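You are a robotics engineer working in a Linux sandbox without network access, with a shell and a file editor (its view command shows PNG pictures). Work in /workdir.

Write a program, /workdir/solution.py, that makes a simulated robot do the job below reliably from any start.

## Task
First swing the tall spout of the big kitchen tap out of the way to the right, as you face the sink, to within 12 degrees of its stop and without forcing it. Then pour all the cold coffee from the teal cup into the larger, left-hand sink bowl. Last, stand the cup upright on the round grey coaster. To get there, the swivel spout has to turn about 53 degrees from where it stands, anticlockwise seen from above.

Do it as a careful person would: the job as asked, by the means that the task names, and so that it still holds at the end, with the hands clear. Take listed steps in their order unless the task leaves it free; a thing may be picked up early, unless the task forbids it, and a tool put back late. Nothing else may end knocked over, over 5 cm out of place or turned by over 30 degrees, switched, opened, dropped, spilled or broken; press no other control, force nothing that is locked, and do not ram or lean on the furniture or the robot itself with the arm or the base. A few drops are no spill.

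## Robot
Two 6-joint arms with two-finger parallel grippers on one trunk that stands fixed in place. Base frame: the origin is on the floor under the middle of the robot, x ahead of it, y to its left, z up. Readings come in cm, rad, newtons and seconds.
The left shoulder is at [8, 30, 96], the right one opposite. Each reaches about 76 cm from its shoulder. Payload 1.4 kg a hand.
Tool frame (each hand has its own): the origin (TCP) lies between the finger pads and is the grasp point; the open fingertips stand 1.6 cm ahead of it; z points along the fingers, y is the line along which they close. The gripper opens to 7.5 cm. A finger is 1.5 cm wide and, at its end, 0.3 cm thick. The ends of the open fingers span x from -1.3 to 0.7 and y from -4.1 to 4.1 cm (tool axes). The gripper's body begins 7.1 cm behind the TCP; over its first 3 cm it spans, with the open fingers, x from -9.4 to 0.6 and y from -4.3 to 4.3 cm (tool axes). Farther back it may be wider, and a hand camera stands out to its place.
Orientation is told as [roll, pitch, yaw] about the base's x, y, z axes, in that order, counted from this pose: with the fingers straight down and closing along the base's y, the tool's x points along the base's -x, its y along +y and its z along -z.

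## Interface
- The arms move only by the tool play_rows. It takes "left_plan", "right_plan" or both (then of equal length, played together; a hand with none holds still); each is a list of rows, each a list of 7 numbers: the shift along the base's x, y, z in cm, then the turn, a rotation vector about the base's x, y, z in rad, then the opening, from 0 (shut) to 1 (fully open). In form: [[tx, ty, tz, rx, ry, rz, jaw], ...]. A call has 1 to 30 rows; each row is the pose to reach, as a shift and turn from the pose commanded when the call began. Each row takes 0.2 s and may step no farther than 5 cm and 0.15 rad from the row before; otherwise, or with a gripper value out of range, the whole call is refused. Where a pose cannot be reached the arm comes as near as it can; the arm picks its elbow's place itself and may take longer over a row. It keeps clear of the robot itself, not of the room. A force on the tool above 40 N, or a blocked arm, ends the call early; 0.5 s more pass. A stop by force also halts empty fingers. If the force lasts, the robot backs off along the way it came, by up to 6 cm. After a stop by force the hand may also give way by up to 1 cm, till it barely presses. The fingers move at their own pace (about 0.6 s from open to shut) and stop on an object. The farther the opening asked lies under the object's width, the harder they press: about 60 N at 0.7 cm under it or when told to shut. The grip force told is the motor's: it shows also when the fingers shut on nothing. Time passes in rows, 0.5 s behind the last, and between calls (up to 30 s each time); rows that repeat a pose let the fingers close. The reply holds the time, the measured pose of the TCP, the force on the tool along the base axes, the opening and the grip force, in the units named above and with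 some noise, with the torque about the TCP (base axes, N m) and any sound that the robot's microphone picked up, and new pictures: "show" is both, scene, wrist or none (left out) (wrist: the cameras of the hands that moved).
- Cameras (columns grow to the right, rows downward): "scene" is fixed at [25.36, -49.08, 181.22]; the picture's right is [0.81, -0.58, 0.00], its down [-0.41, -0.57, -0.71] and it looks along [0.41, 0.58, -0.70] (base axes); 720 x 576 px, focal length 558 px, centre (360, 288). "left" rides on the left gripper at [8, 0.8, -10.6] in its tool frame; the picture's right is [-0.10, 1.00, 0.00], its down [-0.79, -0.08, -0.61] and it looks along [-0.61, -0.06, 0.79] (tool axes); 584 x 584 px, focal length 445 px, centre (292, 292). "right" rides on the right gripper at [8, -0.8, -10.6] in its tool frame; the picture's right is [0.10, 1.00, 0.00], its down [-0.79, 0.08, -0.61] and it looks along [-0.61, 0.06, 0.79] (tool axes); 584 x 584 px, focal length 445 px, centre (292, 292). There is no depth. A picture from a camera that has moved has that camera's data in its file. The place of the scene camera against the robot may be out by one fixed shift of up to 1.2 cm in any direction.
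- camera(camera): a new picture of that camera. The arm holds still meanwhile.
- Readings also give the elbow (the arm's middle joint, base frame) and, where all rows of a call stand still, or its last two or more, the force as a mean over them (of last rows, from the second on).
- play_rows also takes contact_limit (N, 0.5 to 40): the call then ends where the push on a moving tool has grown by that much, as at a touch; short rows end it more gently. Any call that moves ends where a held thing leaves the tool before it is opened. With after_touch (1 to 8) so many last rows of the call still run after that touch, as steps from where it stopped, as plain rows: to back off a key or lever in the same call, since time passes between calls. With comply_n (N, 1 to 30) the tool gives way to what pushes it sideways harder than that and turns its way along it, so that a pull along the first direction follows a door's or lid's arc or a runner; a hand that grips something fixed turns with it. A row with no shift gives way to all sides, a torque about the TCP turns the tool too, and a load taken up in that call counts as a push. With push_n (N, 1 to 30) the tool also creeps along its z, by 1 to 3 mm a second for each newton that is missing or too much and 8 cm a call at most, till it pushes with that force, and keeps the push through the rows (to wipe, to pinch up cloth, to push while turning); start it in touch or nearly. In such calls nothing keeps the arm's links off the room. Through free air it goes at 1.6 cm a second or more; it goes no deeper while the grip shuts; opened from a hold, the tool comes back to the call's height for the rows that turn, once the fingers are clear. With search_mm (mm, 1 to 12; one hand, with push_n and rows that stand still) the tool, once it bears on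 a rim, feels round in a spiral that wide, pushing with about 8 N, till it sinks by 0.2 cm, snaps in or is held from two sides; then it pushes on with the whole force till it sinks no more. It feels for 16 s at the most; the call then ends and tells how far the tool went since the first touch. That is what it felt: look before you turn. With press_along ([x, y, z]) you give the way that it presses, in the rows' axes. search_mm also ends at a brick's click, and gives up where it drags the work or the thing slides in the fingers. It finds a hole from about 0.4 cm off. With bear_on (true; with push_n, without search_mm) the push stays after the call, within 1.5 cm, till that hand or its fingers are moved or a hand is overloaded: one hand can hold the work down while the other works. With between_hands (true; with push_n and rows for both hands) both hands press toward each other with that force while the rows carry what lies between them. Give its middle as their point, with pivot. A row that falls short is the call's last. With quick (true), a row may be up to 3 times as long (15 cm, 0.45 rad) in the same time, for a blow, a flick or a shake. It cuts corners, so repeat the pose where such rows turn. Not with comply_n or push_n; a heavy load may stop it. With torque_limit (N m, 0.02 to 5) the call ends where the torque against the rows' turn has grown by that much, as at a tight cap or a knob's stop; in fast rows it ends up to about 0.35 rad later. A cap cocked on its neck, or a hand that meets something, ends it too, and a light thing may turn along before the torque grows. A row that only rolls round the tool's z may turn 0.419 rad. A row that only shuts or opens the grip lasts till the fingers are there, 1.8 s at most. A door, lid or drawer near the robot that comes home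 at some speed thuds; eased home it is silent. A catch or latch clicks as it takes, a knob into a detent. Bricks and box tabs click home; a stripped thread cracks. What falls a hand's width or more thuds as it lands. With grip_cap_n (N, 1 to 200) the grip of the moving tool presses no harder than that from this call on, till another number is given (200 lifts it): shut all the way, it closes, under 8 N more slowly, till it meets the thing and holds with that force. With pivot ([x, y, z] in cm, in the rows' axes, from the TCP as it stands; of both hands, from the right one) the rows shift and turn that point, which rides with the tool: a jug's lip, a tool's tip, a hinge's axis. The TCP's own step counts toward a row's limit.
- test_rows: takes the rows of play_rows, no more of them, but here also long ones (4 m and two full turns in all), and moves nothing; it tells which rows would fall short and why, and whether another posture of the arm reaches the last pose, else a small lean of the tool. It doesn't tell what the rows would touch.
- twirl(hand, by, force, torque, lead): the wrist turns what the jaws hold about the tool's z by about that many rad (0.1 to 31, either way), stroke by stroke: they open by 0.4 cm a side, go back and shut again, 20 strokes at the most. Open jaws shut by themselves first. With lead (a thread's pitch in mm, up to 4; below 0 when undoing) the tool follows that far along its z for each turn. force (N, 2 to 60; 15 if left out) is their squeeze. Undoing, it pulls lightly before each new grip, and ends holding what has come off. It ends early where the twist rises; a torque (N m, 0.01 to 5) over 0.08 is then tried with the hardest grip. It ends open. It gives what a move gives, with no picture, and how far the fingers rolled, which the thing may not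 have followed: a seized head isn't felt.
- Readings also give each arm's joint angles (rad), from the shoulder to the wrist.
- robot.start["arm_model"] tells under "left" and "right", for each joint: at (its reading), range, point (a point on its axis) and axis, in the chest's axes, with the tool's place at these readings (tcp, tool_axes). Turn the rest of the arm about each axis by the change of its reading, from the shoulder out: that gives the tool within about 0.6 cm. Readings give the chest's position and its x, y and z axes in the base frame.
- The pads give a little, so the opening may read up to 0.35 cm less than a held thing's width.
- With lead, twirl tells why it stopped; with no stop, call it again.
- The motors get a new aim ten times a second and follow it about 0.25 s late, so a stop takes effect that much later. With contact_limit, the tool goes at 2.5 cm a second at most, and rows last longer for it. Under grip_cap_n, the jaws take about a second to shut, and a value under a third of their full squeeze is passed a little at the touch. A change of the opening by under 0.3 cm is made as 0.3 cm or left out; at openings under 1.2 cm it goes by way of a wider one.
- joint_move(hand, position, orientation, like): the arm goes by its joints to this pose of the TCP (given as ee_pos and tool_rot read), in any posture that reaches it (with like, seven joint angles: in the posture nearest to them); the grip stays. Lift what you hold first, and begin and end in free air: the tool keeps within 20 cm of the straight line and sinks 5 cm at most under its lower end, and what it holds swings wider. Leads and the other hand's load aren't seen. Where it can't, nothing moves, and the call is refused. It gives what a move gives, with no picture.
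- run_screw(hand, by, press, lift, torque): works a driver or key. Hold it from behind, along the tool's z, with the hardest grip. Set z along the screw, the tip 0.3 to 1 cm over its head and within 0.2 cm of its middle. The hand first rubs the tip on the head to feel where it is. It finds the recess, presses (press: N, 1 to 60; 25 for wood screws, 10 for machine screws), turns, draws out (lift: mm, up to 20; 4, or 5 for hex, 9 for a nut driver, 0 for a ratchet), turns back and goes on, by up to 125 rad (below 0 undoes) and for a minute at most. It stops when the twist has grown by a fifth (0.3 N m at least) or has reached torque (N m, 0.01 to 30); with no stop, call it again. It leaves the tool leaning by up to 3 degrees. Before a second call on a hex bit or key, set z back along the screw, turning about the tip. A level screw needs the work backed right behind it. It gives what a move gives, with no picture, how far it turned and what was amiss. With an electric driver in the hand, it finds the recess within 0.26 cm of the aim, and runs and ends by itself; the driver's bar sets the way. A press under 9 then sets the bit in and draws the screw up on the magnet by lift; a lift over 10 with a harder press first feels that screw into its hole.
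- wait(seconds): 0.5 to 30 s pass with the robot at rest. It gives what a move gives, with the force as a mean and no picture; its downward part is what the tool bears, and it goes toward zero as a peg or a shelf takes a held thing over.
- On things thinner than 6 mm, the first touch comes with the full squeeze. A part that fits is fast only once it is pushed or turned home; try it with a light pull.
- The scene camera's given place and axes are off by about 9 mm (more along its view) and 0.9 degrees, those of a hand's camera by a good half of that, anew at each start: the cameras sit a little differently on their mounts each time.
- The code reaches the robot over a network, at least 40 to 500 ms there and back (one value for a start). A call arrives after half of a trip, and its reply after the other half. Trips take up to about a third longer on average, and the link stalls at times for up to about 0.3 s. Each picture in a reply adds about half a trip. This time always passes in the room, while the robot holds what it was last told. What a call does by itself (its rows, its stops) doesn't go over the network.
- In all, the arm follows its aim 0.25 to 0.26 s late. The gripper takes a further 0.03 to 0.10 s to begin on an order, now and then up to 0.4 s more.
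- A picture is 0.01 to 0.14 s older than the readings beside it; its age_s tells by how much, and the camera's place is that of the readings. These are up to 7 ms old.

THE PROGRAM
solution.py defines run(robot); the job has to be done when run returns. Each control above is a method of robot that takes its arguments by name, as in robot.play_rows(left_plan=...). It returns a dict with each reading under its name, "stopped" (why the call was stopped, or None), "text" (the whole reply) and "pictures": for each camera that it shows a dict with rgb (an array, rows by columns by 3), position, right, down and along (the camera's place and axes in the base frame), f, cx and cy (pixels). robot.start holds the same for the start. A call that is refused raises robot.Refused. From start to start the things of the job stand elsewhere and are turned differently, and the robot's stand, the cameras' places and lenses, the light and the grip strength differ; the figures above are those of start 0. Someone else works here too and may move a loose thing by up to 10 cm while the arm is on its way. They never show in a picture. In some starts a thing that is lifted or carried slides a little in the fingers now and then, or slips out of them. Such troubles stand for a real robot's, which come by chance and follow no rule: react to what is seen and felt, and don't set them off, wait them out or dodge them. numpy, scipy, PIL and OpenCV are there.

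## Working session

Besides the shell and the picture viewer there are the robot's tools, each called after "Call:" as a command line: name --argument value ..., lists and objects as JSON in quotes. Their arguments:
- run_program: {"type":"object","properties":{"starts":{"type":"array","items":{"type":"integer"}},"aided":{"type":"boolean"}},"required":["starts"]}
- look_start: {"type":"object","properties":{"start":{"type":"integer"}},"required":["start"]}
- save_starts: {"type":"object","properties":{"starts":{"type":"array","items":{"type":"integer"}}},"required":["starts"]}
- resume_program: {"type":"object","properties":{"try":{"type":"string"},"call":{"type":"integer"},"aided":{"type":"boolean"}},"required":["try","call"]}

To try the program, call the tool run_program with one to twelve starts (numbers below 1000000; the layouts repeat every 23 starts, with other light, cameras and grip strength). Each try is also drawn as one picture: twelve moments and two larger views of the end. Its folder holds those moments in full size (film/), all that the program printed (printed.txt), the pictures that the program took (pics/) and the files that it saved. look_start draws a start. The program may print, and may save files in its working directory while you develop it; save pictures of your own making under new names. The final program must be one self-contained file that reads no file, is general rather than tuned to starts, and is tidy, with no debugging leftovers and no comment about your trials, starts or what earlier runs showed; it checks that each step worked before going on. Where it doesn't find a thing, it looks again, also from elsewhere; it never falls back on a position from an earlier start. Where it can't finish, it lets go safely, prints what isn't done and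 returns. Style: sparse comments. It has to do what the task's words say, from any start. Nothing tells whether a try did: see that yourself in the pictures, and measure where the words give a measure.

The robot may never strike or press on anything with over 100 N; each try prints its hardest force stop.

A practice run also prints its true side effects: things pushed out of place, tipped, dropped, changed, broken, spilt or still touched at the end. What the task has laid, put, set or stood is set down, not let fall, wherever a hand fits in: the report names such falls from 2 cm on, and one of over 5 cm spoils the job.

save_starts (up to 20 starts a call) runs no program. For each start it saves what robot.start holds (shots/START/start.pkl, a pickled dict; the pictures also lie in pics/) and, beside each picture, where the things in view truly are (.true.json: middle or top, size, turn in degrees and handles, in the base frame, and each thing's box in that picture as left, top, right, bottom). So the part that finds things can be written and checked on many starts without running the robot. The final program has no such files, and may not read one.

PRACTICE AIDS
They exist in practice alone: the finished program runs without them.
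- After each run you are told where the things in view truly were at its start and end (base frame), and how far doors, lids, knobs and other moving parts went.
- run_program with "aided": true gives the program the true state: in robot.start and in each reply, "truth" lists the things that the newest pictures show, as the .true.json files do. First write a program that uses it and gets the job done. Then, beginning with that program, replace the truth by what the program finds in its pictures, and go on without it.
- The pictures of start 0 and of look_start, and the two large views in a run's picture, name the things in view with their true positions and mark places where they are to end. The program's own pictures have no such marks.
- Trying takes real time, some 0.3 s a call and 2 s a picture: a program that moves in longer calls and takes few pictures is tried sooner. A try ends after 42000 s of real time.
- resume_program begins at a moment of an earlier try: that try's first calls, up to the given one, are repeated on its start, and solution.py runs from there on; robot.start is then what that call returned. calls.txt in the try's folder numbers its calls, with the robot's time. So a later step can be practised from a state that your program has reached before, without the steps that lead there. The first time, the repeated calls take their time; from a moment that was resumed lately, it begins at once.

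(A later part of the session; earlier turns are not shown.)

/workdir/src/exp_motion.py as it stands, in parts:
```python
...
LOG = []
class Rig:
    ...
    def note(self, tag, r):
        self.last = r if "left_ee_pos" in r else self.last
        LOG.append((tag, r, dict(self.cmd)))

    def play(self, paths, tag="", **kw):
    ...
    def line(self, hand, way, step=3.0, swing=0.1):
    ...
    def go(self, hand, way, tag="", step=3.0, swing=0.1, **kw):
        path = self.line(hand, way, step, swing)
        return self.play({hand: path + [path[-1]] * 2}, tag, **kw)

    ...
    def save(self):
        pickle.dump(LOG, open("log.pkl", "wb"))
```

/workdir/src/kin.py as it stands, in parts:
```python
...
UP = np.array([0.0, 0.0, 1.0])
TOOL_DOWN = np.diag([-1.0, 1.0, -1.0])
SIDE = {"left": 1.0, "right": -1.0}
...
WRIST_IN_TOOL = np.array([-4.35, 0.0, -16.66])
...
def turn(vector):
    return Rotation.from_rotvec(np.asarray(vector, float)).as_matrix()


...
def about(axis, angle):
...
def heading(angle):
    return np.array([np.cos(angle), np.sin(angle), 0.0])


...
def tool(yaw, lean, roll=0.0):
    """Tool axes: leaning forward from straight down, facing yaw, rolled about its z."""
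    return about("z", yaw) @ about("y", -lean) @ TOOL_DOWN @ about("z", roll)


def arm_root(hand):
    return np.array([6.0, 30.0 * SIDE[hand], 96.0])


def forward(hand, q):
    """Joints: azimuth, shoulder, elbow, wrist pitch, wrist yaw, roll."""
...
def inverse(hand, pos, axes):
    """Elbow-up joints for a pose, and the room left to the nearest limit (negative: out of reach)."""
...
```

View /workdir/v/a.png

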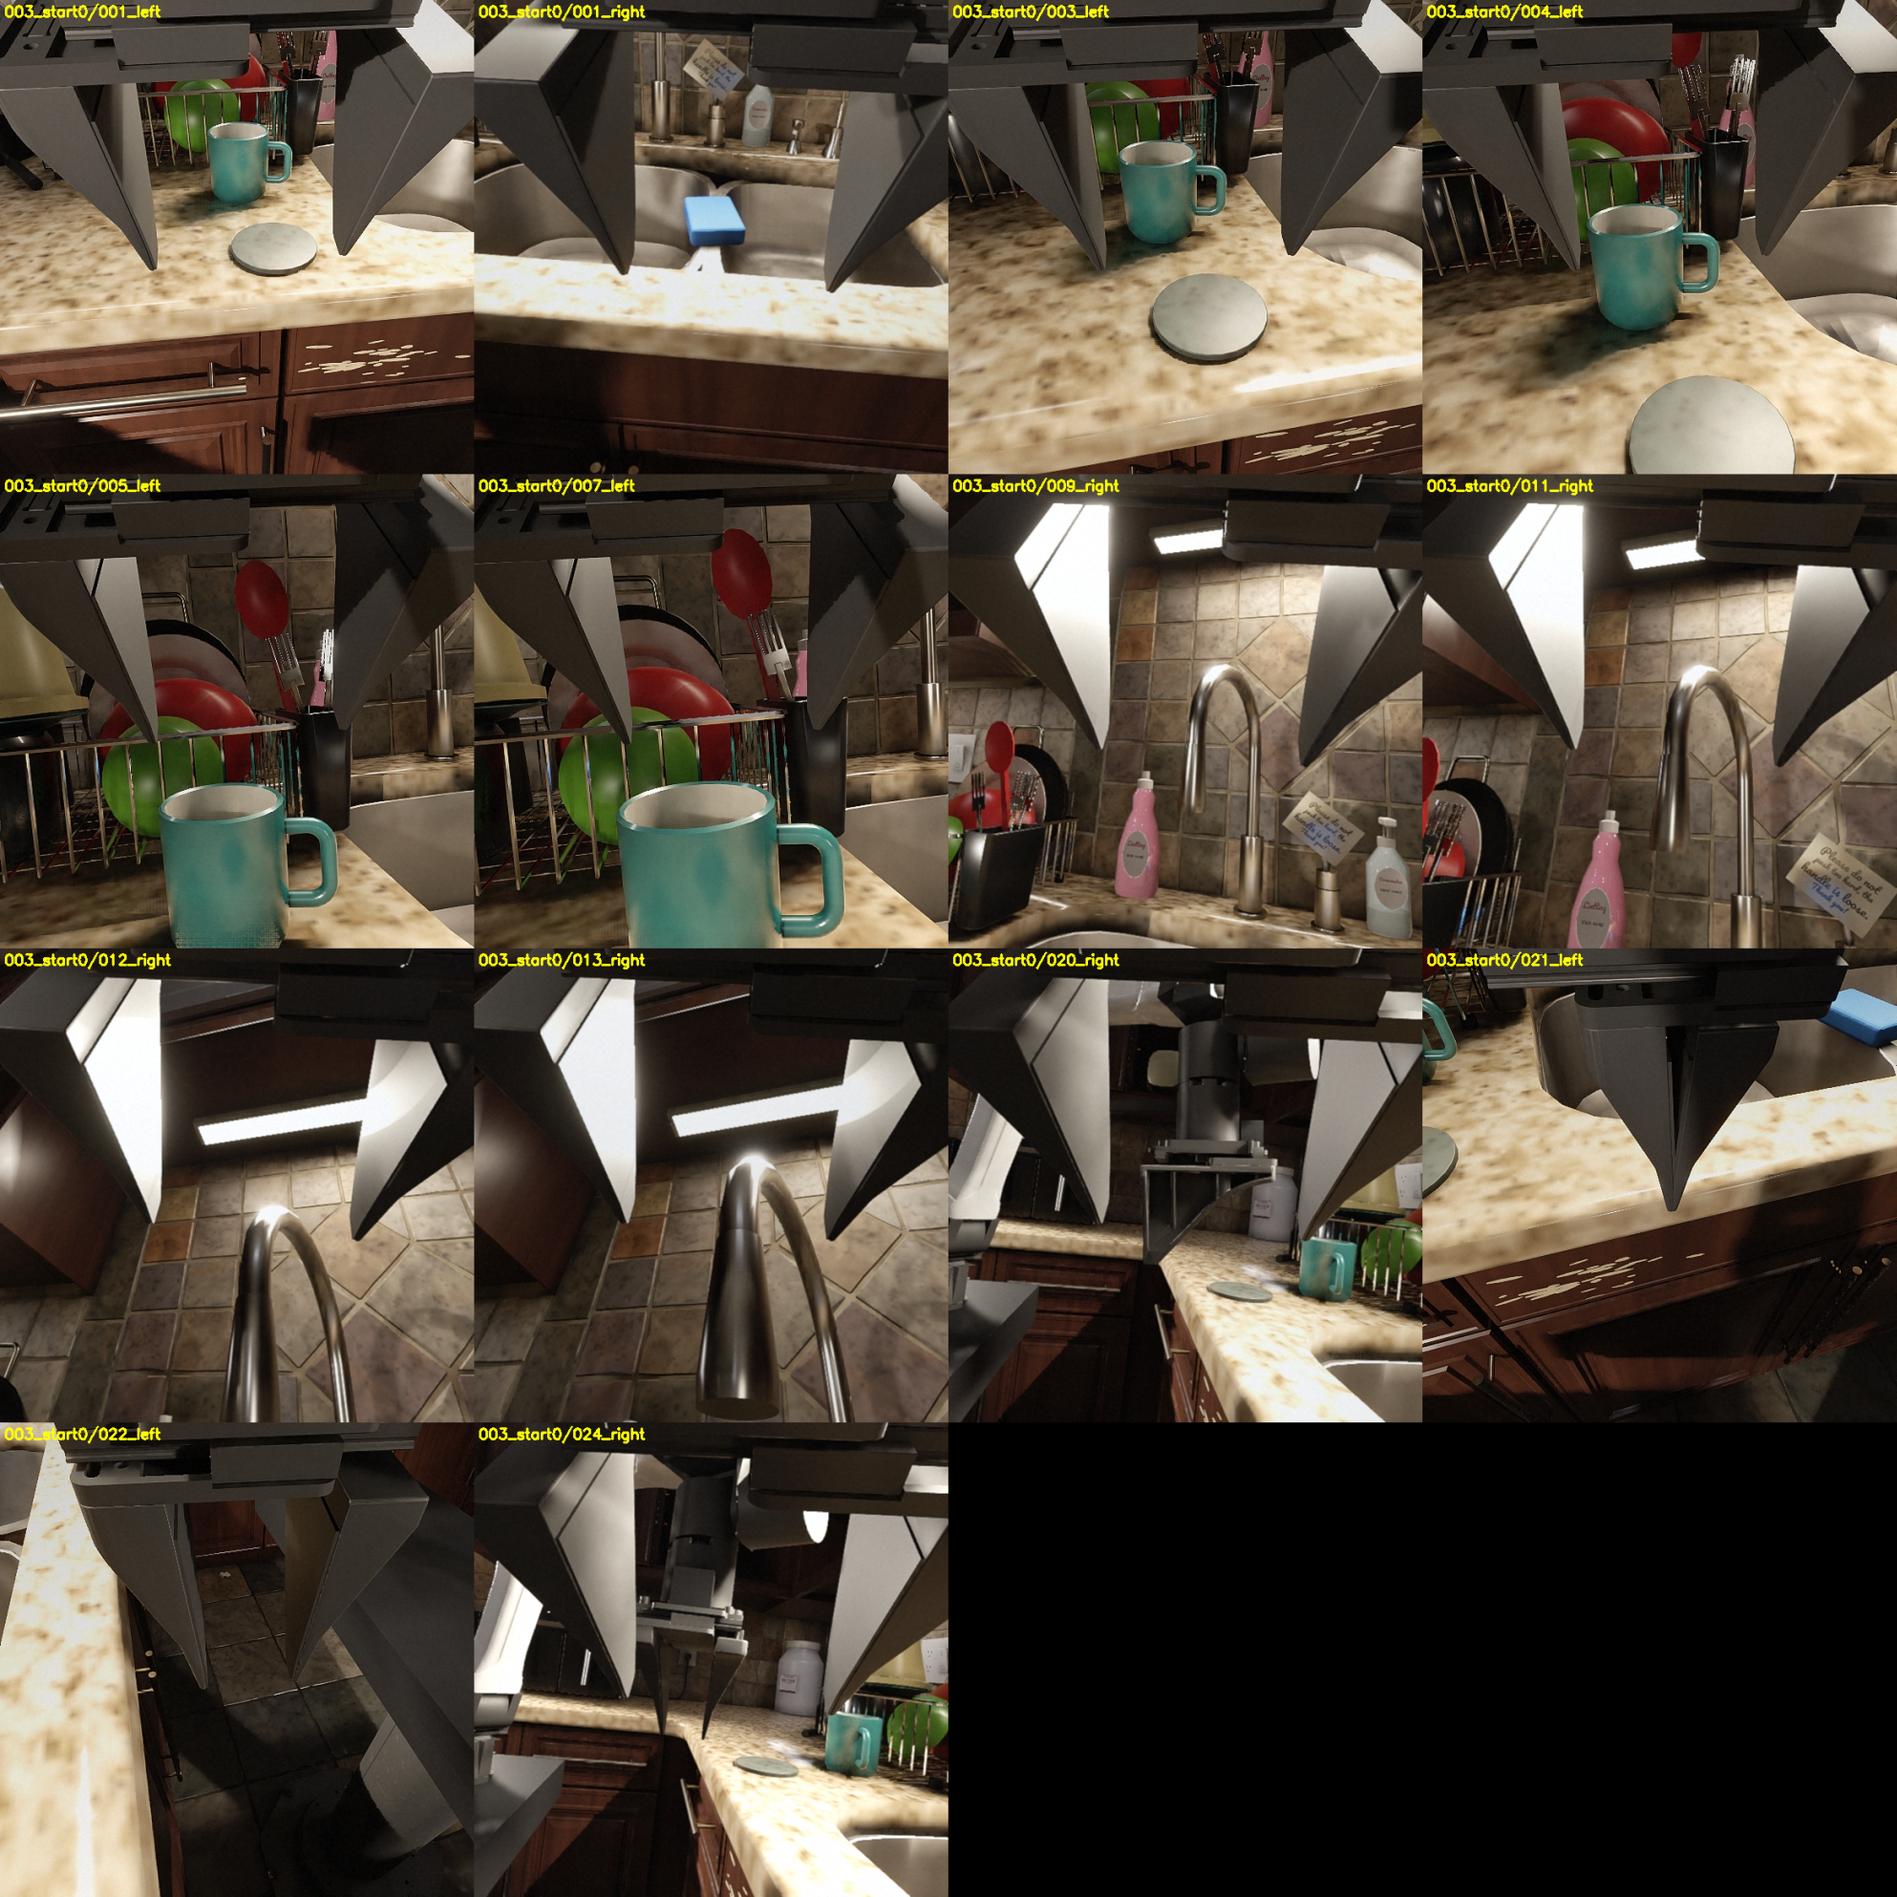

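```bash
cd /workdir; cat > dev.py <<'E'
import sys;sys.path.insert(0,'/workdir/src')
from kin import *
import pickle,json,cv2,glob
np.set_printoptions(precision=2,suppress=True,linewidth=170)
D=np.radians
def proj(p,P):
    d=np.asarray(P,float)-p['position'];z=d@p['along']
    return np.stack([p['cx']+p['f']*(d@p['right'])/z,p['cy']+p['f']*(d@p['down'])/z],-1)
def ring(c,r,n=60):
    a=np.linspace(0,2*np.pi,n);return np.array(c)+r*np.stack([np.cos(a),np.sin(a),0*a],1)
def draw(im,uv,col=(0,255,0),s=1):
    cv2.polylines(im,[np.round(((uv+.5)*s-.5)*16).astype(np.int32)],False,col,1,cv2.LINE_AA,4)
def dots(im,uv,col=(0,255,0),s=1,r=1):
    for p in np.atleast_2d(uv):
        if np.all(np.abs(p)<5000): cv2.circle(im,tuple(np.round(((p+.5)*s-.5)*16).astype(int)),int(r*16),col,-1,cv2.LINE_AA,4)
def bgr(p,s=1):
    im=p['rgb'][:,:,::-1].copy()
    return cv2.resize(im,None,fx=s,fy=s,interpolation=cv2.INTER_CUBIC) if s!=1 else im
def grid(ims,cols,out,sc=1):
    H=max(i.shape[0] for i in ims);W=max(i.shape[1] for i in ims)
    ims=[cv2.copyMakeBorder(np.ascontiguousarray(i),0,H-i.shape[0],0,W-i.shape[1],0) for i in ims]
    while len(ims)%cols: ims.append(ims[0]*0)
    m=np.vstack([np.hstack(ims[i:i+cols]) for i in range(0,len(ims),cols)])
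    cv2.imwrite(out,cv2.resize(m,None,fx=sc,fy=sc,interpolation=cv2.INTER_AREA))
def shot(s):
    d=pickle.load(open(f'/workdir/shots/{s}/start.pkl','rb'))
    return d,{x['name']:x for x in json.load(open(f'/workdir/shots/{s}/pics/000_scene.true.json'))['things']}
E
cat > t4.py <<'E'
from dev import *
L=pickle.load(open('runs/003_start0/log.pkl','rb'))
ims=[]
for tag,r,cmd in L:
    for c,p in r.get('pictures',{}).items():
        if c=='scene':continue
        if tag in('look',) or (tag=='park' and c=='left'):
            im=bgr(p)
            for z in (91.5,100): draw(im,proj(p,ring([61,25.9,z],3.7)))
            draw(im,proj(p,ring([47.3,25.2,92.1],4.5)))
            T={t['name']:t for t in r['truth']}
            print(T['teal coffee cup'].get('box'),T['slate coaster'].get('box'),p['age_s'])
            ims.append(im[::-1,::-1])
        if tag=='spout':
            im=bgr(p)
            dots(im,proj(p,[[73.4,-10.6,113],[97.5,-15.3,91.5],[97.5,-15.3,110]]),r=3)
            ims.append(im[::-1,::-1])
        if tag=='side' and c=='right' and 'left_ee_pos' not in r:
            ims.append(cv2.resize(bgr(p)[::-1,::-1][200:420,200:420],(584,584),interpolation=cv2.INTER_CUBIC)//1*2)
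grid(ims,4,'v/a.png',.85)
E
python3 t4.py
```

```text
None None 0.041
None None 0.024
None None 0.033
None None 0.023
None None 0.026
```

View /workdir/v/a.png

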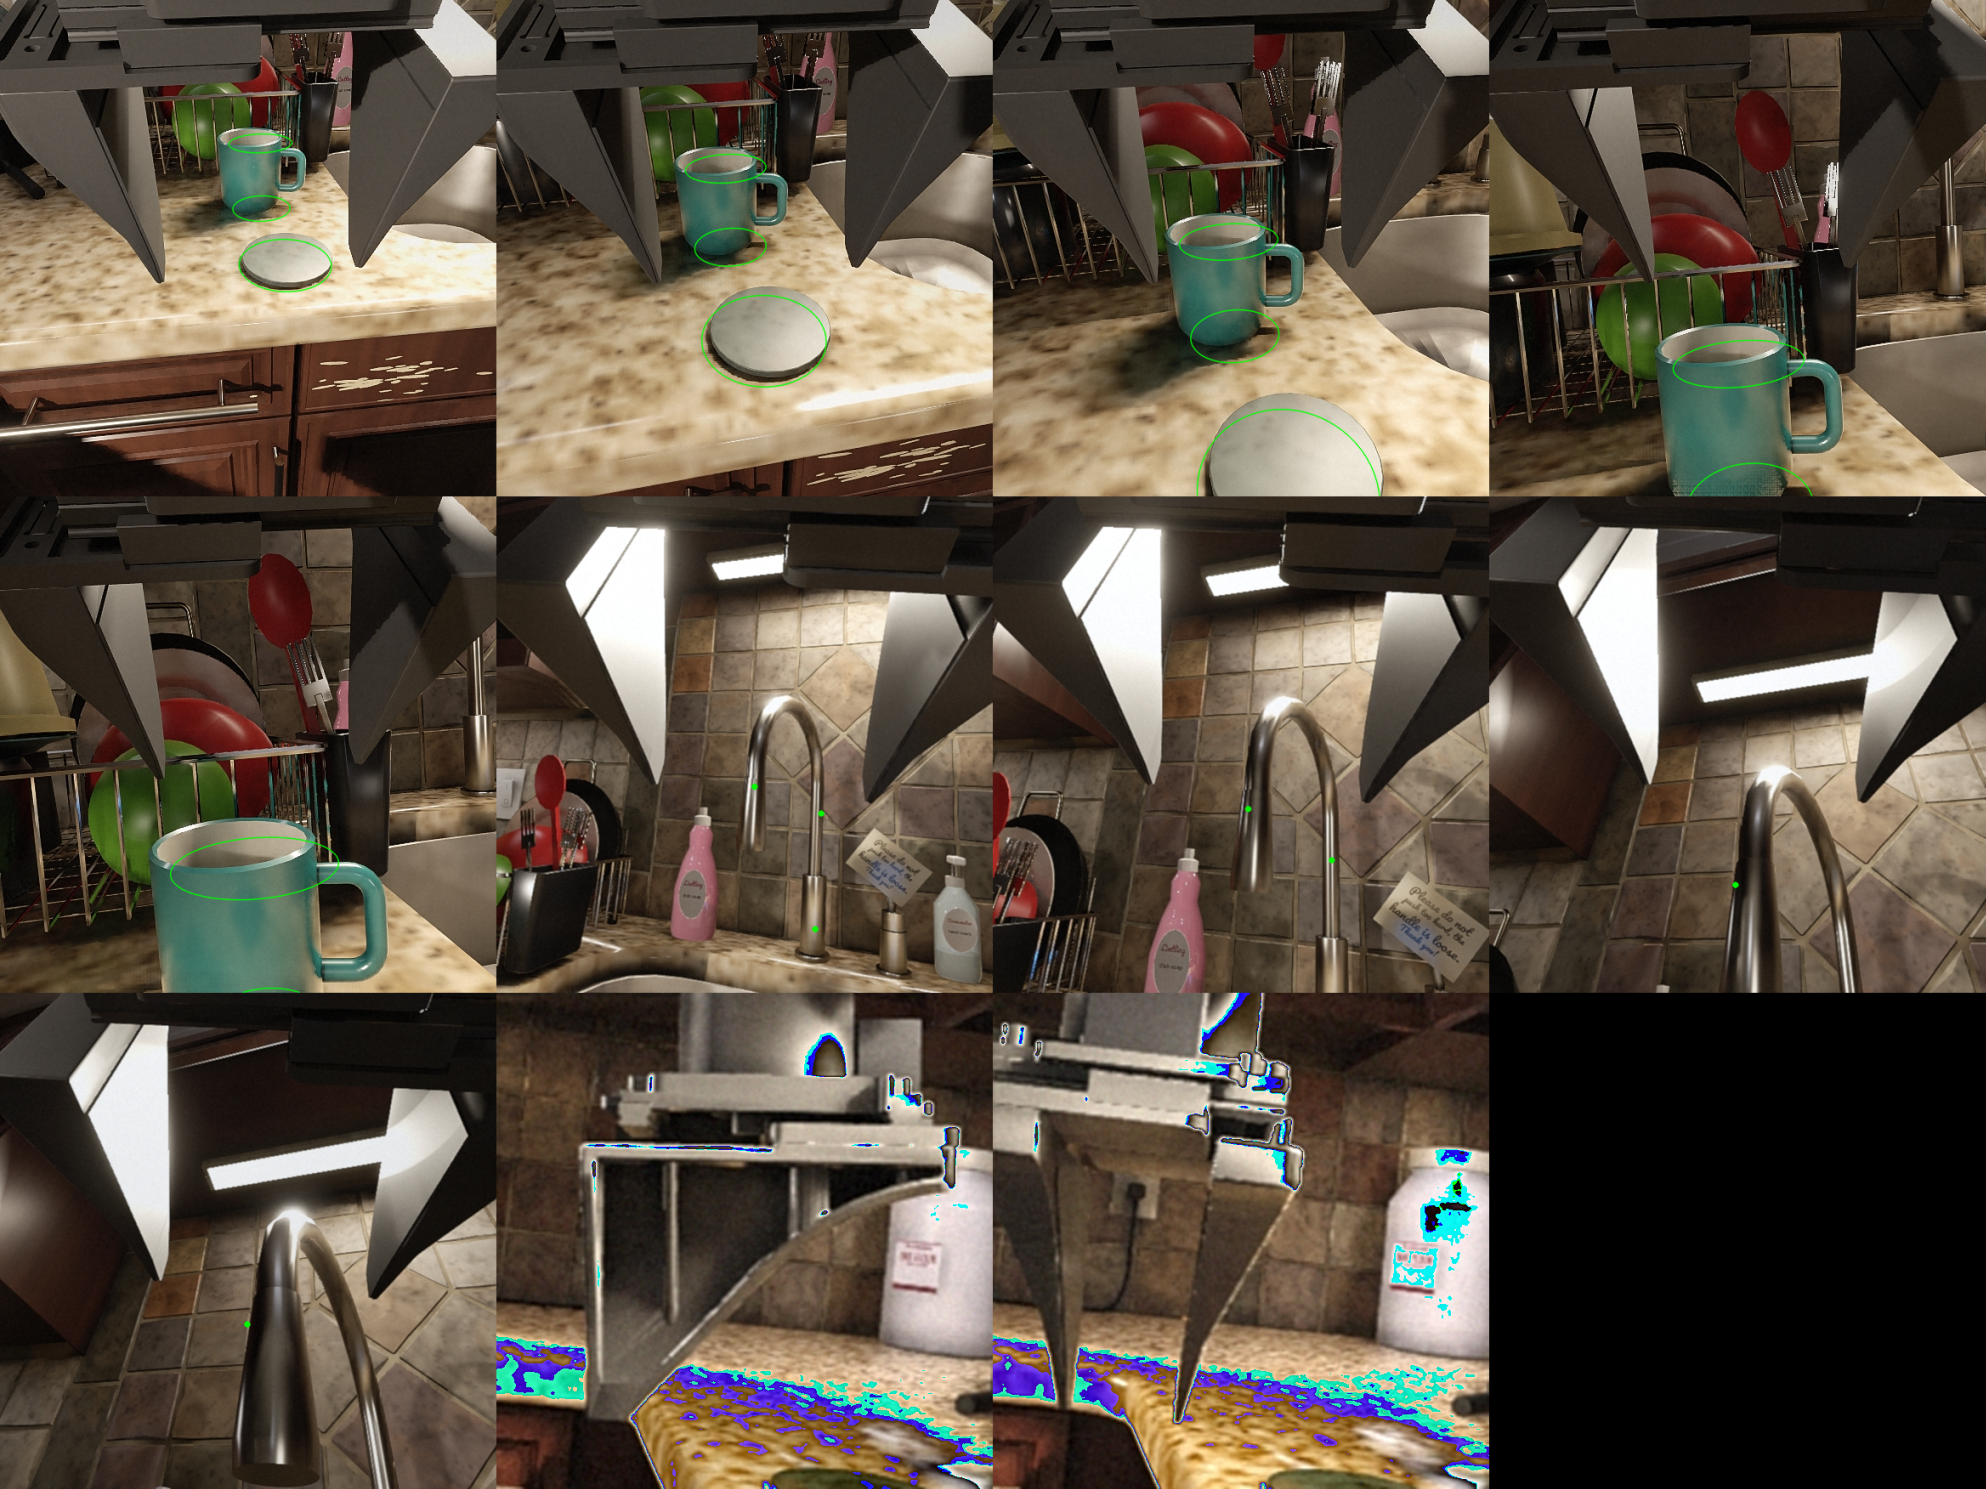

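```bash
cd /workdir; cat > t5.py <<'E'
from dev import *
import itertools
def pose(lip,yaw,p,side,d,th):
    dv=heading(d);ax=np.cross(UP,dv)
    T=turn(ax*th);Z=about('z',yaw)
    tcp_from_lip=np.array([0.8,side*3.2,-1.5])-3.7*dv
    return lip+Z@T@tcp_from_lip, Z@T@tool(0,p)
def low(q):
    pos,R=forward('left',q)
    pts=[pos+R@np.array([x,y,z]) for x in(-9.4,.6) for y in (-4.5,4.5) for z in(-7,-11)]+[pos+R@np.array([10,y,-11]) for y in(-2,2)]
    W=pos+R@WRIST_IN_TOOL
    pitch=q[1]+q[2]+q[3];J5=W-7.38*about('z',q[0])@np.array([np.sin(pitch),0,np.cos(pitch)])
    return min(min(p[2] for p in pts),W[2]-5,J5[2]-5)
for sink in ([69.3,-11.6],[59.3,-11.6],[59.3,18.4]):
 lip=np.array([sink[0]-7,sink[1]+6,100.]);az=np.arctan2(lip[1]-30,lip[0]-6)
 for p in (45,50,55):
  res=[]
  for d in range(-80,1,10):
    for y1 in range(-120,90,10):
      q,r=inverse('left',*pose(lip,az+D(y1),D(p),1,D(d),D(115)))
      if r<0.03 or low(q)<94: continue
      for y0 in range(-60,61,20):
        qs=[inverse('left',*pose(lip,az+D(y0+(y1-y0)*th/115),D(p),1,D(d),D(th))) for th in np.linspace(0,115,12)]
        m=min(r for q,r in qs);Q=np.array([q for q,r in qs])
        res.append((round(m-.02*np.abs(np.diff(Q,axis=0)).max(1).sum(),3),round(m,2),d,y0,y1,round(min(low(q) for q in Q),1),Q[-1]))
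  res.sort(key=lambda x:-x[0]);print(sink,p)
  for x in res[:3]:print('  ',*x)
E
python3 t5.py
```

```text
[69.3, -11.6] 45
   -1.264 -1.2 -80 20 -100 94.6 [-0.42  0.9   1.44 -1.08 -0.91  1.76]
   -1.273 -1.21 -80 20 -90 95.0 [-0.48  0.84  1.53 -1.05 -0.69  1.84]
   -1.287 -1.22 -80 20 -80 95.3 [-0.53  0.82  1.58 -1.03 -0.46  1.91]
[69.3, -11.6] 50
   -0.886 -0.83 -80 20 -90 95.8 [-0.45  0.85  1.49 -0.99 -0.8   1.86]
   -0.887 -0.83 -80 20 -100 95.2 [-0.4   0.92  1.38 -1.01 -1.01  1.77]
   -0.892 -0.83 -80 20 -80 96.0 [-0.51  0.81  1.56 -0.97 -0.57  1.92]
[69.3, -11.6] 55
   -0.517 -0.45 -80 20 -80 96.6 [-0.48  0.8   1.53 -0.91 -0.68  1.93]
   -0.519 -0.46 -80 20 -70 96.6 [-0.54  0.78  1.57 -0.9  -0.45  1.97]
   -0.521 -0.46 -80 20 -90 96.6 [-0.43  0.85  1.44 -0.91 -0.9   1.88]
[59.3, -11.6] 45
   0.158 0.22 -80 20 -90 95.0 [-0.55  0.6   1.99 -1.27 -0.7   1.84]
   0.156 0.22 -80 20 -100 94.5 [-0.49  0.66  1.91 -1.32 -0.93  1.74]
   0.111 0.16 -80 0 -90 95.0 [-0.55  0.6   1.99 -1.27 -0.7   1.84]
[59.3, -11.6] 50
   0.166 0.22 -80 0 -100 95.1 [-0.46  0.66  1.87 -1.26 -1.04  1.75]
   0.16 0.22 -80 20 -100 95.1 [-0.46  0.66  1.87 -1.26 -1.04  1.75]
   0.155 0.21 -80 0 -90 95.7 [-0.52  0.6   1.96 -1.21 -0.82  1.85]
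[59.3, -11.6] 55
   0.142 0.19 -80 -20 -100 95.9 [-0.44  0.67  1.81 -1.19 -1.15  1.77]
   0.14 0.19 -80 -20 -90 96.5 [-0.49  0.6   1.92 -1.13 -0.93  1.87]
   0.139 0.19 -80 0 -100 95.9 [-0.44  0.67  1.81 -1.19 -1.15  1.77]
[59.3, 18.4] 45
   0.161 0.2 -30 -60 -60 96.5 [-0.48  0.92  0.85  1.32  1.31  1.13]
   0.147 0.19 -50 -20 -40 96.7 [-0.5   0.57  1.65 -0.13  1.34  1.86]
   0.146 0.19 -50 -40 -40 96.7 [-0.5   0.57  1.65 -0.13  1.34  1.86]
[59.3, 18.4] 50
   0.235 0.27 -40 -20 -50 97.3 [-0.49  0.64  1.36  0.6   1.26  1.49]
   0.234 0.27 -40 -40 -50 97.3 [-0.49  0.64  1.36  0.6   1.26  1.49]
   0.233 0.28 -50 -20 -40 97.3 [-0.5   0.52  1.66 -0.01  1.26  1.78]
[59.3, 18.4] 55
   0.325 0.36 -40 -20 -50 96.6 [-0.49  0.59  1.39  0.59  1.17  1.52]
   0.324 0.36 -40 -40 -50 96.6 [-0.49  0.59  1.39  0.59  1.17  1.52]
   0.322 0.36 -40 -60 -50 96.6 [-0.49  0.59  1.39  0.59  1.17  1.52]
```

```bash
cd /workdir; cat > t6.py <<'E'
from dev import *
def low(q):
    pos,R=forward('left',q)
    pts=[pos+R@np.array([x,y,z]) for x in(-9.4,.6) for y in (-4.5,4.5) for z in(-7,-11)]+[pos+R@np.array([10,y,-11]) for y in(-2,2)]
    W=pos+R@WRIST_IN_TOOL
    pitch=q[1]+q[2]+q[3];J5=W-7.38*about('z',q[0])@np.array([np.sin(pitch),0,np.cos(pitch)])
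    return np.array([min(p[2] for p in pts),W[2],J5[2]])
side=1
for p,L1,Y1,R1 in ((50,100,-.6,1.92),(50,100,-.9,1.88),(50,100,0,1.95),(45,103,-.8,1.9)):
  print(p,L1,Y1,R1)
  for t in np.linspace(0,1,9):
    R=about('y',-D(p+(L1-p)*t))@about('x',Y1*t)@TOOL_DOWN@about('z',R1*t)
    C=R@tool(0,D(p)).T;a=C[:,2]
    dn=-UP+a*a[2];dn=dn/np.linalg.norm(dn) if t>0 else np.array([0,-1,0.])
    off=C@np.array([-.8,-side*3.2,1.5])+3.7*dn
    ok=[]
    for r in np.arange(45,80,.5):
        lip=np.array([6+r,30,102]);pos=lip-off
        az=0
        for k in range(4):
            Z=about('z',az);W=lip-Z@off+Z@R@WRIST_IN_TOOL-arm_root('left');az=np.arctan2(W[1],W[0])
        q,room=inverse('left',lip-Z@off,Z@R)
        if room>.08: ok.append(r);qq=q
    print(round(t,2),'tilt',round(np.degrees(np.arccos(min(1,a[2])))),'d',round(np.degrees(np.arctan2(*(C.T@dn)[[1,0]]))),'dir',round(np.degrees(np.arctan2(a[1],a[0]))),'r',ok[0],ok[-1],low(qq),qq)
E
python3 t6.py
```

```text
50 100 -0.6 1.92
0.0 tilt 0 d -90 dir 0 r 45.0 62.5 [ 99.91 114.54 119.28] [ 0.11  0.94  0.57  0.77  0.   -0.  ]
0.12 tilt 11 d -123 dir -134 r 45.0 61.5 [ 99.41 114.59 118.69] [ 0.1   0.96  0.55  0.65 -0.07  0.24]
0.25 tilt 23 d -117 dir -139 r 45.0 63.0 [ 99.46 114.49 117.9 ] [ 0.09  0.96  0.58  0.51 -0.15  0.48]
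0.38 tilt 36 d -111 dir -144 r 45.0 65.0 [100.17 114.1  116.77] [ 0.08  0.98  0.59  0.37 -0.22  0.72]
0.5 tilt 51 d -105 dir -148 r 45.0 67.5 [101.54 113.28 115.19] [ 0.07  1.02  0.57  0.24 -0.3   0.96]
0.62 tilt 66 d -100 dir -152 r 45.0 70.0 [103.44 111.92 113.05] [ 0.06  1.05  0.6   0.07 -0.37  1.2 ]
0.75 tilt 82 d -94 dir -156 r 45.0 73.0 [104.41 109.97 110.29] [ 0.05  1.16  0.5  -0.04 -0.45  1.44]
0.88 tilt 98 d -87 dir -160 r 45.0 75.0 [102.6  107.45 106.96] [ 0.05  1.2   0.55 -0.25 -0.52  1.68]
1.0 tilt 115 d -79 dir -165 r 45.0 76.5 [ 99.09 104.45 103.17] [ 0.06  1.28  0.55 -0.43 -0.6   1.92]
50 100 -0.9 1.88
0.0 tilt 0 d -90 dir 0 r 45.0 62.5 [ 99.91 114.54 119.28] [ 0.11  0.94  0.57  0.77  0.   -0.  ]
0.12 tilt 10 d -129 dir -142 r 45.0 61.0 [ 99.24 114.44 118.54] [ 0.1   0.94  0.59  0.63 -0.11  0.23]
0.25 tilt 21 d -122 dir -148 r 45.0 62.5 [ 99.06 114.24 117.65] [ 0.1   0.95  0.6   0.5  -0.22  0.47]
0.38 tilt 35 d -115 dir -153 r 45.0 64.5 [ 99.56 113.83 116.5 ] [ 0.1   0.99  0.58  0.37 -0.34  0.7 ]
0.5 tilt 49 d -109 dir -158 r 45.0 67.0 [100.82 113.05 114.96] [ 0.1   1.05  0.52  0.26 -0.45  0.94]
0.62 tilt 64 d -102 dir -164 r 45.0 69.5 [102.76 111.79 112.91] [ 0.1   1.11  0.5   0.12 -0.56  1.17]
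0.75 tilt 81 d -95 dir -169 r 45.0 71.5 [104.33 110.   110.32] [ 0.1   1.12  0.59 -0.09 -0.67  1.41]
0.88 tilt 97 d -88 dir -175 r 45.0 73.5 [102.89 107.7  107.22] [ 0.11  1.19  0.57 -0.25 -0.79  1.65]
1.0 tilt 113 d -78 dir 177 r 45.0 74.5 [ 99.45 105.04 103.76] [ 0.12  1.24  0.61 -0.45 -0.9   1.88]
50 100 0 1.95
0.0 tilt 0 d -90 dir 0 r 45.0 62.5 [ 99.91 114.54 119.28] [ 0.11  0.94  0.57  0.77  0.   -0.  ]
0.12 tilt 13 d -115 dir -123 r 45.0 62.0 [ 99.71 114.84 118.94] [0.08 0.95 0.56 0.65 0.   0.24]
0.25 tilt 26 d -110 dir -126 r 45.0 64.0 [100.15 114.84 118.25] [0.06 1.   0.5  0.56 0.   0.49]
0.38 tilt 40 d -105 dir -127 r 45.0 66.0 [101.17 114.42 117.1 ] [0.03 1.   0.53 0.41 0.   0.73]
0.5 tilt 54 d -101 dir -129 r 45.0 68.5 [102.64 113.49 115.4 ] [0.01 1.06 0.5  0.28 0.   0.97]
0.62 tilt 69 d -96 dir -130 r 45.0 70.5 [104.38 111.98 113.11] [-0.02  1.05  0.61  0.07 -0.    1.22]
0.75 tilt 84 d -92 dir -130 r 45.0 73.0 [104.49 109.91 110.24] [-0.04  1.13  0.56 -0.08 -0.    1.46]
0.88 tilt 98 d -88 dir -130 r 45.0 75.0 [102.58 107.34 106.85] [-0.06  1.22  0.53 -0.24 -0.    1.71]
1.0 tilt 113 d -84 dir -129 r 45.0 76.0 [ 99.38 104.36 103.08] [-0.08  1.27  0.56 -0.44 -0.    1.95]
45 103 -0.8 1.9
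0.0 tilt 0 d -90 dir 0 r 45.0 60.0 [101.21 115.36 120.57] [ 0.12  0.89  0.59  0.87  0.   -0.  ]
0.12 tilt 10 d -134 dir -147 r 45.0 59.0 [100.3  115.23 119.75] [ 0.1   0.93  0.57  0.74 -0.1   0.24]
0.25 tilt 22 d -126 dir -152 r 45.0 61.5 [ 99.9  114.98 118.72] [ 0.09  0.99  0.5   0.62 -0.2   0.47]
0.38 tilt 36 d -119 dir -156 r 45.0 64.0 [100.21 114.44 117.35] [ 0.09  1.01  0.51  0.46 -0.3   0.71]
0.5 tilt 50 d -111 dir -161 r 45.0 66.5 [101.31 113.46 115.5 ] [ 0.08  1.01  0.59  0.25 -0.4   0.95]
0.62 tilt 66 d -104 dir -165 r 45.0 69.5 [103.11 111.92 113.05] [ 0.08  1.06  0.58  0.08 -0.5   1.19]
0.75 tilt 83 d -96 dir -170 r 45.0 72.5 [104.33 109.77 109.96] [ 0.08  1.16  0.52 -0.08 -0.6   1.42]
0.88 tilt 99 d -87 dir -175 r 45.0 74.5 [102.27 107.05 106.31] [ 0.09  1.21  0.56 -0.3  -0.7   1.66]
1.0 tilt 116 d -76 dir 177 r 45.0 75.5 [ 98.55 103.94 102.29] [ 0.1   1.27  0.6  -0.53 -0.8   1.9 ]
```

```bash
cd /workdir; cat > src/e2.py <<'E'
def truth(g, name):
    for tag, r, _ in LOG[::-1] + [("", g.robot.start, 0)]:
        for t in r.get("truth", []):
            if t["name"] == name:
                return t


def azimuth(hand, p):
    v = np.asarray(p) - arm_root(hand)
    return np.arctan2(v[1], v[0])


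def run(robot):
    g = Rig(robot)
    try:
        paths = {}
        for h in SIDE:
            p, R = g.cmd[h]
            paths[h] = g.line(h, [([p[0], p[1], 102], tool(0, D(10))), ([28, 30 * SIDE[h], 106], tool(0, D(20)))])
        g.play(paths, "park", show="both")
        sp = truth(g, "swivel spout")
        piv = np.array(sp["pivot"]); piv[2] = 110
        a0 = D(169)
        def at(a, back=0.0, lean=100):
            p = piv + 24.55 * heading(a)
            az = azimuth("right", p)
            return p - back * heading(az), tool(az, D(lean))
        g.go("right", [at(a0, 20, 65)], "sp", show="wrist")
        g.go("right", [at(a0, 8, 95), at(a0, 0)], "sp", show="both")
        g.jaw["right"] = 4.4 / 7.5
        g.go("right", [at(a0, 0)] * 3, "sp", show="wrist")
        for k in range(5):
            g.go("right", [at(a0 + D(10.4 * k + j * 2.6), 0) for j in range(1, 5)], "sp", show="wrist")
            print(truth(g, "swivel spout")["now"])
        g.jaw["right"] = 1.0
        g.go("right", [at(a0 + D(52), 0)] * 3 + [at(a0 + D(52), 8, 95), at(a0 + D(52), 22, 65)], "sp", show="both")
        g.go("right", [([28, -30, 106], tool(0, D(30)))], "park")
        c = truth(g, "teal coffee cup")
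        yaw = D(c["yaw"])
        rim = np.array(c["centre"]) - 1.8 * heading(yaw); rim[2] = 100
        az = azimuth("left", rim)
        side = 1 if np.sin(yaw - az) < 0 else -1
        lean = D(50)
        off = np.array([0.5, side * 3.2, -1.6])
        def hold(rim, up=0.0, back=0.0):
            az = azimuth("left", rim) + side * 3.2 / 50
            return rim + about("z", az) @ (off + [-back, 0, up]), tool(az, lean)
        g.jaw["left"] = 4.0 / 7.5
        g.go("left", [hold(rim, 7, 6)], "cup", show="wrist")
        g.go("left", [hold(rim, 4.5, 1)], "cup", show="wrist")
        g.go("left", [hold(rim)], "cup", step=1.5, show="both")
        g.jaw["left"] = 0.0
        g.go("left", [hold(rim)] * 4, "grip", show="wrist")
        print(truth(g, "teal coffee cup"))
        g.go("left", [hold(rim, 3)], "lift", step=1, show="both")
        print(truth(g, "teal coffee cup"))
        sink = np.array(truth(g, "sink")["centre"])
        az = azimuth("left", sink)
        r = np.clip(np.linalg.norm((sink - arm_root("left"))[:2]), 58, 65)
        def pour(t):
            R = about("y", -(lean + (D(100) - lean) * t)) @ TOOL_DOWN @ about("z", side * 1.95 * t)
            C = R @ tool(0, lean).T
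            lip = arm_root("left") + min(r, 57 + 20 * t) * heading(az); lip[2] = 102 - 2 * t
            o = C @ (-off + [0, -side * 3.7, 0])
            a = az
            for _ in range(4):
                Z = about("z", a); a = azimuth("left", lip - Z @ o + Z @ R @ WRIST_IN_TOOL)
            return lip - Z @ o, Z @ R
        mid = arm_root("left") + 48 * heading((az + azimuth("left", rim)) / 2); mid[2] = 103
        g.go("left", [hold(mid), pour(0)], "carry", step=1.5, swing=.05, show="both")
        for k in range(5):
            g.go("left", [pour(k / 5 + j / 40) for j in range(1, 9)], "pour", show="both")
            print(truth(g, "teal coffee cup"), g.last["text"].split("\n")[-3:])
        g.note("wait", robot.wait(seconds=2))
        g.go("left", [pour(1 - j / 20) for j in range(1, 21)], "back", show="both")
        print(truth(g, "teal coffee cup"))
        co = np.array(truth(g, "slate coaster")["centre"]); co[2] = 100.6
        g.go("left", [hold(mid), hold(co, 2.5)], "carry", step=2, show="both")
        print(truth(g, "teal coffee cup"))
        for u in (1, .5, 0, -.5):
            g.go("left", [hold(co, u)], "down", step=.3, show="wrist")
            print(truth(g, "teal coffee cup"))
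        g.jaw["left"] = 3.5 / 7.5
        g.go("left", [hold(co, -.3)] * 4 + [hold(co, 5, 1)], "open", step=1, show="both")
        g.go("left", [hold(co, 9, 4)], "away", show="both")
    finally:
        g.save()
E
cat src/kin.py src/exp_motion.py src/e2.py > solution.py
```

```text
(no output)
```

Call:
run_program --starts '[0]' --aided true

```text
start 0: the program ran to its end; ended at 89 s after 32 calls; force stops 0; side effects: none; picture: runs/004_start0/film.png
truly, at the start (base frame, cm): swivel spout middle [89.0, -13.7, 113.7], turned to -35.0 degrees (shut -49.0, open 21.0); teal coffee cup middle [61.0, 25.9, 95.8], turned -105.0 degrees; sink middle [69.3, -6.6, 77.5], turned -90.0 degrees; slate coaster middle [47.3, 25.2, 91.8], turned 102.0 degrees; blue sponge middle [65.0, -28.7, 88.9]; cutlery drawer middle [64.6, 42.3, 77.7], slid to 0.0 (shut 0.0, open 44.5)
truly, at the end (base frame, cm): swivel spout middle [90.3, -20.0, 113.7], turned to 9.3 degrees (shut -49.0, open 21.0); teal coffee cup middle [47.8, 23.5, 96.4], turned -103.0 degrees; sink middle [69.3, -6.6, 77.5], turned -90.0 degrees; slate coaster middle [47.5, 26.2, 91.8], turned 104.0 degrees; fork middle [72.3, 17.7, 102.4], turned 90.0 degrees; green bowl middle [75.1, 32.1, 99.6], turned -91.0 degrees; fork middle [73.8, 14.8, 102.6], turned -90.0 degrees; red serving spoon middle [76.7, 18.5, 106.4], turned 103.0 degrees; fork middle [75.3, 14.9, 102.5], turned -90.0 degrees; cutlery drawer middle [64.6, 42.3, 77.7], slid to 0.0 (shut 0.0, open 44.5); red bowl middle [82.9, 30.6, 102.4], turned -94.0 degrees; black crock middle [76.8, 48.8, 98.8], turned -90.0 degrees; blue sponge middle [65.0, -28.7, 88.9]; wire dish rack middle [84.0, 35.2, 100.1],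 turned -90.0 degrees; yellow tub middle [80.7, 49.3, 112.0], turned -90.0 degrees; teal plate middle [81.4, 50.6, 105.0], turned -90.0 degrees
truly, parts that move: swivel spout turns from -49 (shut) to 21 (open) degrees: -35 at the start, -35.4 to 9.3 on the way, 9.3 at the end; cutlery drawer slides from 0 (shut) to 445 (open) mm: 0 at the start, 0 to 0 on the way, 0 at the end; tap lever turns from 0 (shut) to 48 (open) degrees: 0 at the start, 0 to 0 on the way, 0 at the end; hand soap pump slides from 0 (shut) to 12 (open) mm: -0 at the start, -0 to -0 on the way, -0 at the end; counter soap pump slides from 0 (shut) to 13 (open) mm: -0 at the start, -0 to -0 on the way, -0 at the end
.  104.1] err [ 0.42  0.11 -2.78] [1.7 5.3 0.1] F [0.1, 0.6, 0.1] w 0.94 60.1 None
{'name': 'teal coffee cup', 'centre': [66.2, -1.5, 100.1], 'size': [11.0, 7.4, 8.5], 'yaw': 65.0, 'tilt': 109, 'foot_top_z': [92.6, 107.6], 'handles': [[67.0, 0.6, 95.8]]} ["left joints allow a turn about the tool's z of: [0.0, -3.84]", 'chest position: [0.01, 0.01, 95.98]', 'chest axes: [[1.0, 0.0, -0.0001], [0.0, 1.0, 0.0], [0.0001, 0.0, 1.0]]']
back left t 69.1 pos [64.1  3.9 99.8] err [-0.51  0.09 -3.26] [ 2.1  3.7 -0.3] F [11.9, -5.9, 0.1] w 0.94 60.1 None
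back left t 72.4 pos [57.9  7.7 98. ] err [-0.56  0.08 -2.45] [ 2.3  3.2 -0.7] F [6.2, -2.2, -1.6] w 0.94 59.8 None
{'name': 'teal coffee cup', 'centre': [55.2, 3.7, 94.2], 'size': [11.0, 7.4, 8.5], 'yaw': -126.0, 'tilt': 4, 'foot_top_z': [89.5, 98.8], 'handles': [[52.4, -0.2, 94.3]]}
carry left t 76.3 pos [ 47.3  28.5 100. ] err [-0.62  0.12 -1.5 ] [0.6 3.3 0.2] F [4.4, -0.5, -0.5] w 0.91 60.2 None
{'name': 'teal coffee cup', 'centre': [46.4, 23.7, 96.4], 'size': [11.0, 7.4, 8.5], 'yaw': -104.0, 'tilt': 2, 'foot_top_z': [92.0, 100.9], 'handles': [[45.2, 19.0, 96.6]]}
down left t 78.6 pos [47.7 28.4 99.9] err [-0.3   0.06 -0.14] [ 0.1  1.3 -0.2] F [3.9, 0.0, 3.5] w 0.91 59.9 None
{'name': 'teal coffee cup', 'centre': [46.8, 23.6, 96.4], 'size': [11.0, 7.4, 8.5], 'yaw': -104.0, 'tilt': 1, 'foot_top_z': [92.0, 100.7], 'handles': [[45.6, 19.0, 96.5]]}
down left t 80.2 pos [47.8 28.4 99.8] err [-0.18  0.    0.35] [-0.1  0.4 -0.2] F [2.2, 0.3, 4.9] w 0.91 59.7 None
{'name': 'teal coffee cup', 'centre': [46.9, 23.6, 96.4], 'size': [11.0, 7.4, 8.5], 'yaw': -104.0, 'tilt': 2, 'foot_top_z': [92.0, 100.8], 'handles': [[45.8, 18.9, 96.5]]}
down left t 81.9 pos [47.9 28.3 99.9] err [-0.06 -0.07  0.89] [-0.2 -0.6 -0.3] F [2.1, 0.0, 5.4] w 0.91 60.7 None
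{'name': 'teal coffee cup', 'centre': [47.1, 23.5, 96.5], 'size': [11.0, 7.4, 8.5], 'yaw': -104.0, 'tilt': 2, 'foot_top_z': [92.0, 100.9], 'handles': [[46.0, 18.9, 96.6]]}
down left t 83.5 pos [48.2 28.3 99.9] err [ 0.21 -0.06  1.41] [-0.4 -1.7 -0.4] F [0.6, 0.3, 7.0] w 0.91 59.8 None
{'name': 'teal coffee cup', 'centre': [47.5, 23.4, 96.5], 'size': [11.0, 7.4, 8.5], 'yaw': -104.0, 'tilt': 4, 'foot_top_z': [92.0, 101.1], 'handles': [[46.3, 18.8, 96.7]]}
open left t 86.7 pos [ 47.   28.4 103.3] err [ 0.   -0.06 -0.72] [ 0.   0.6 -0. ] F [0.7, 0.5, -2.4] w 3.5 0.1 None
away left t 88.4 pos [ 44.2  28.5 107.4] err [ 0.22 -0.09 -0.62] [ 0.   0.4 -0. ] F [1.6, 0.0, -2.2] w 3.5 0.1 None
```

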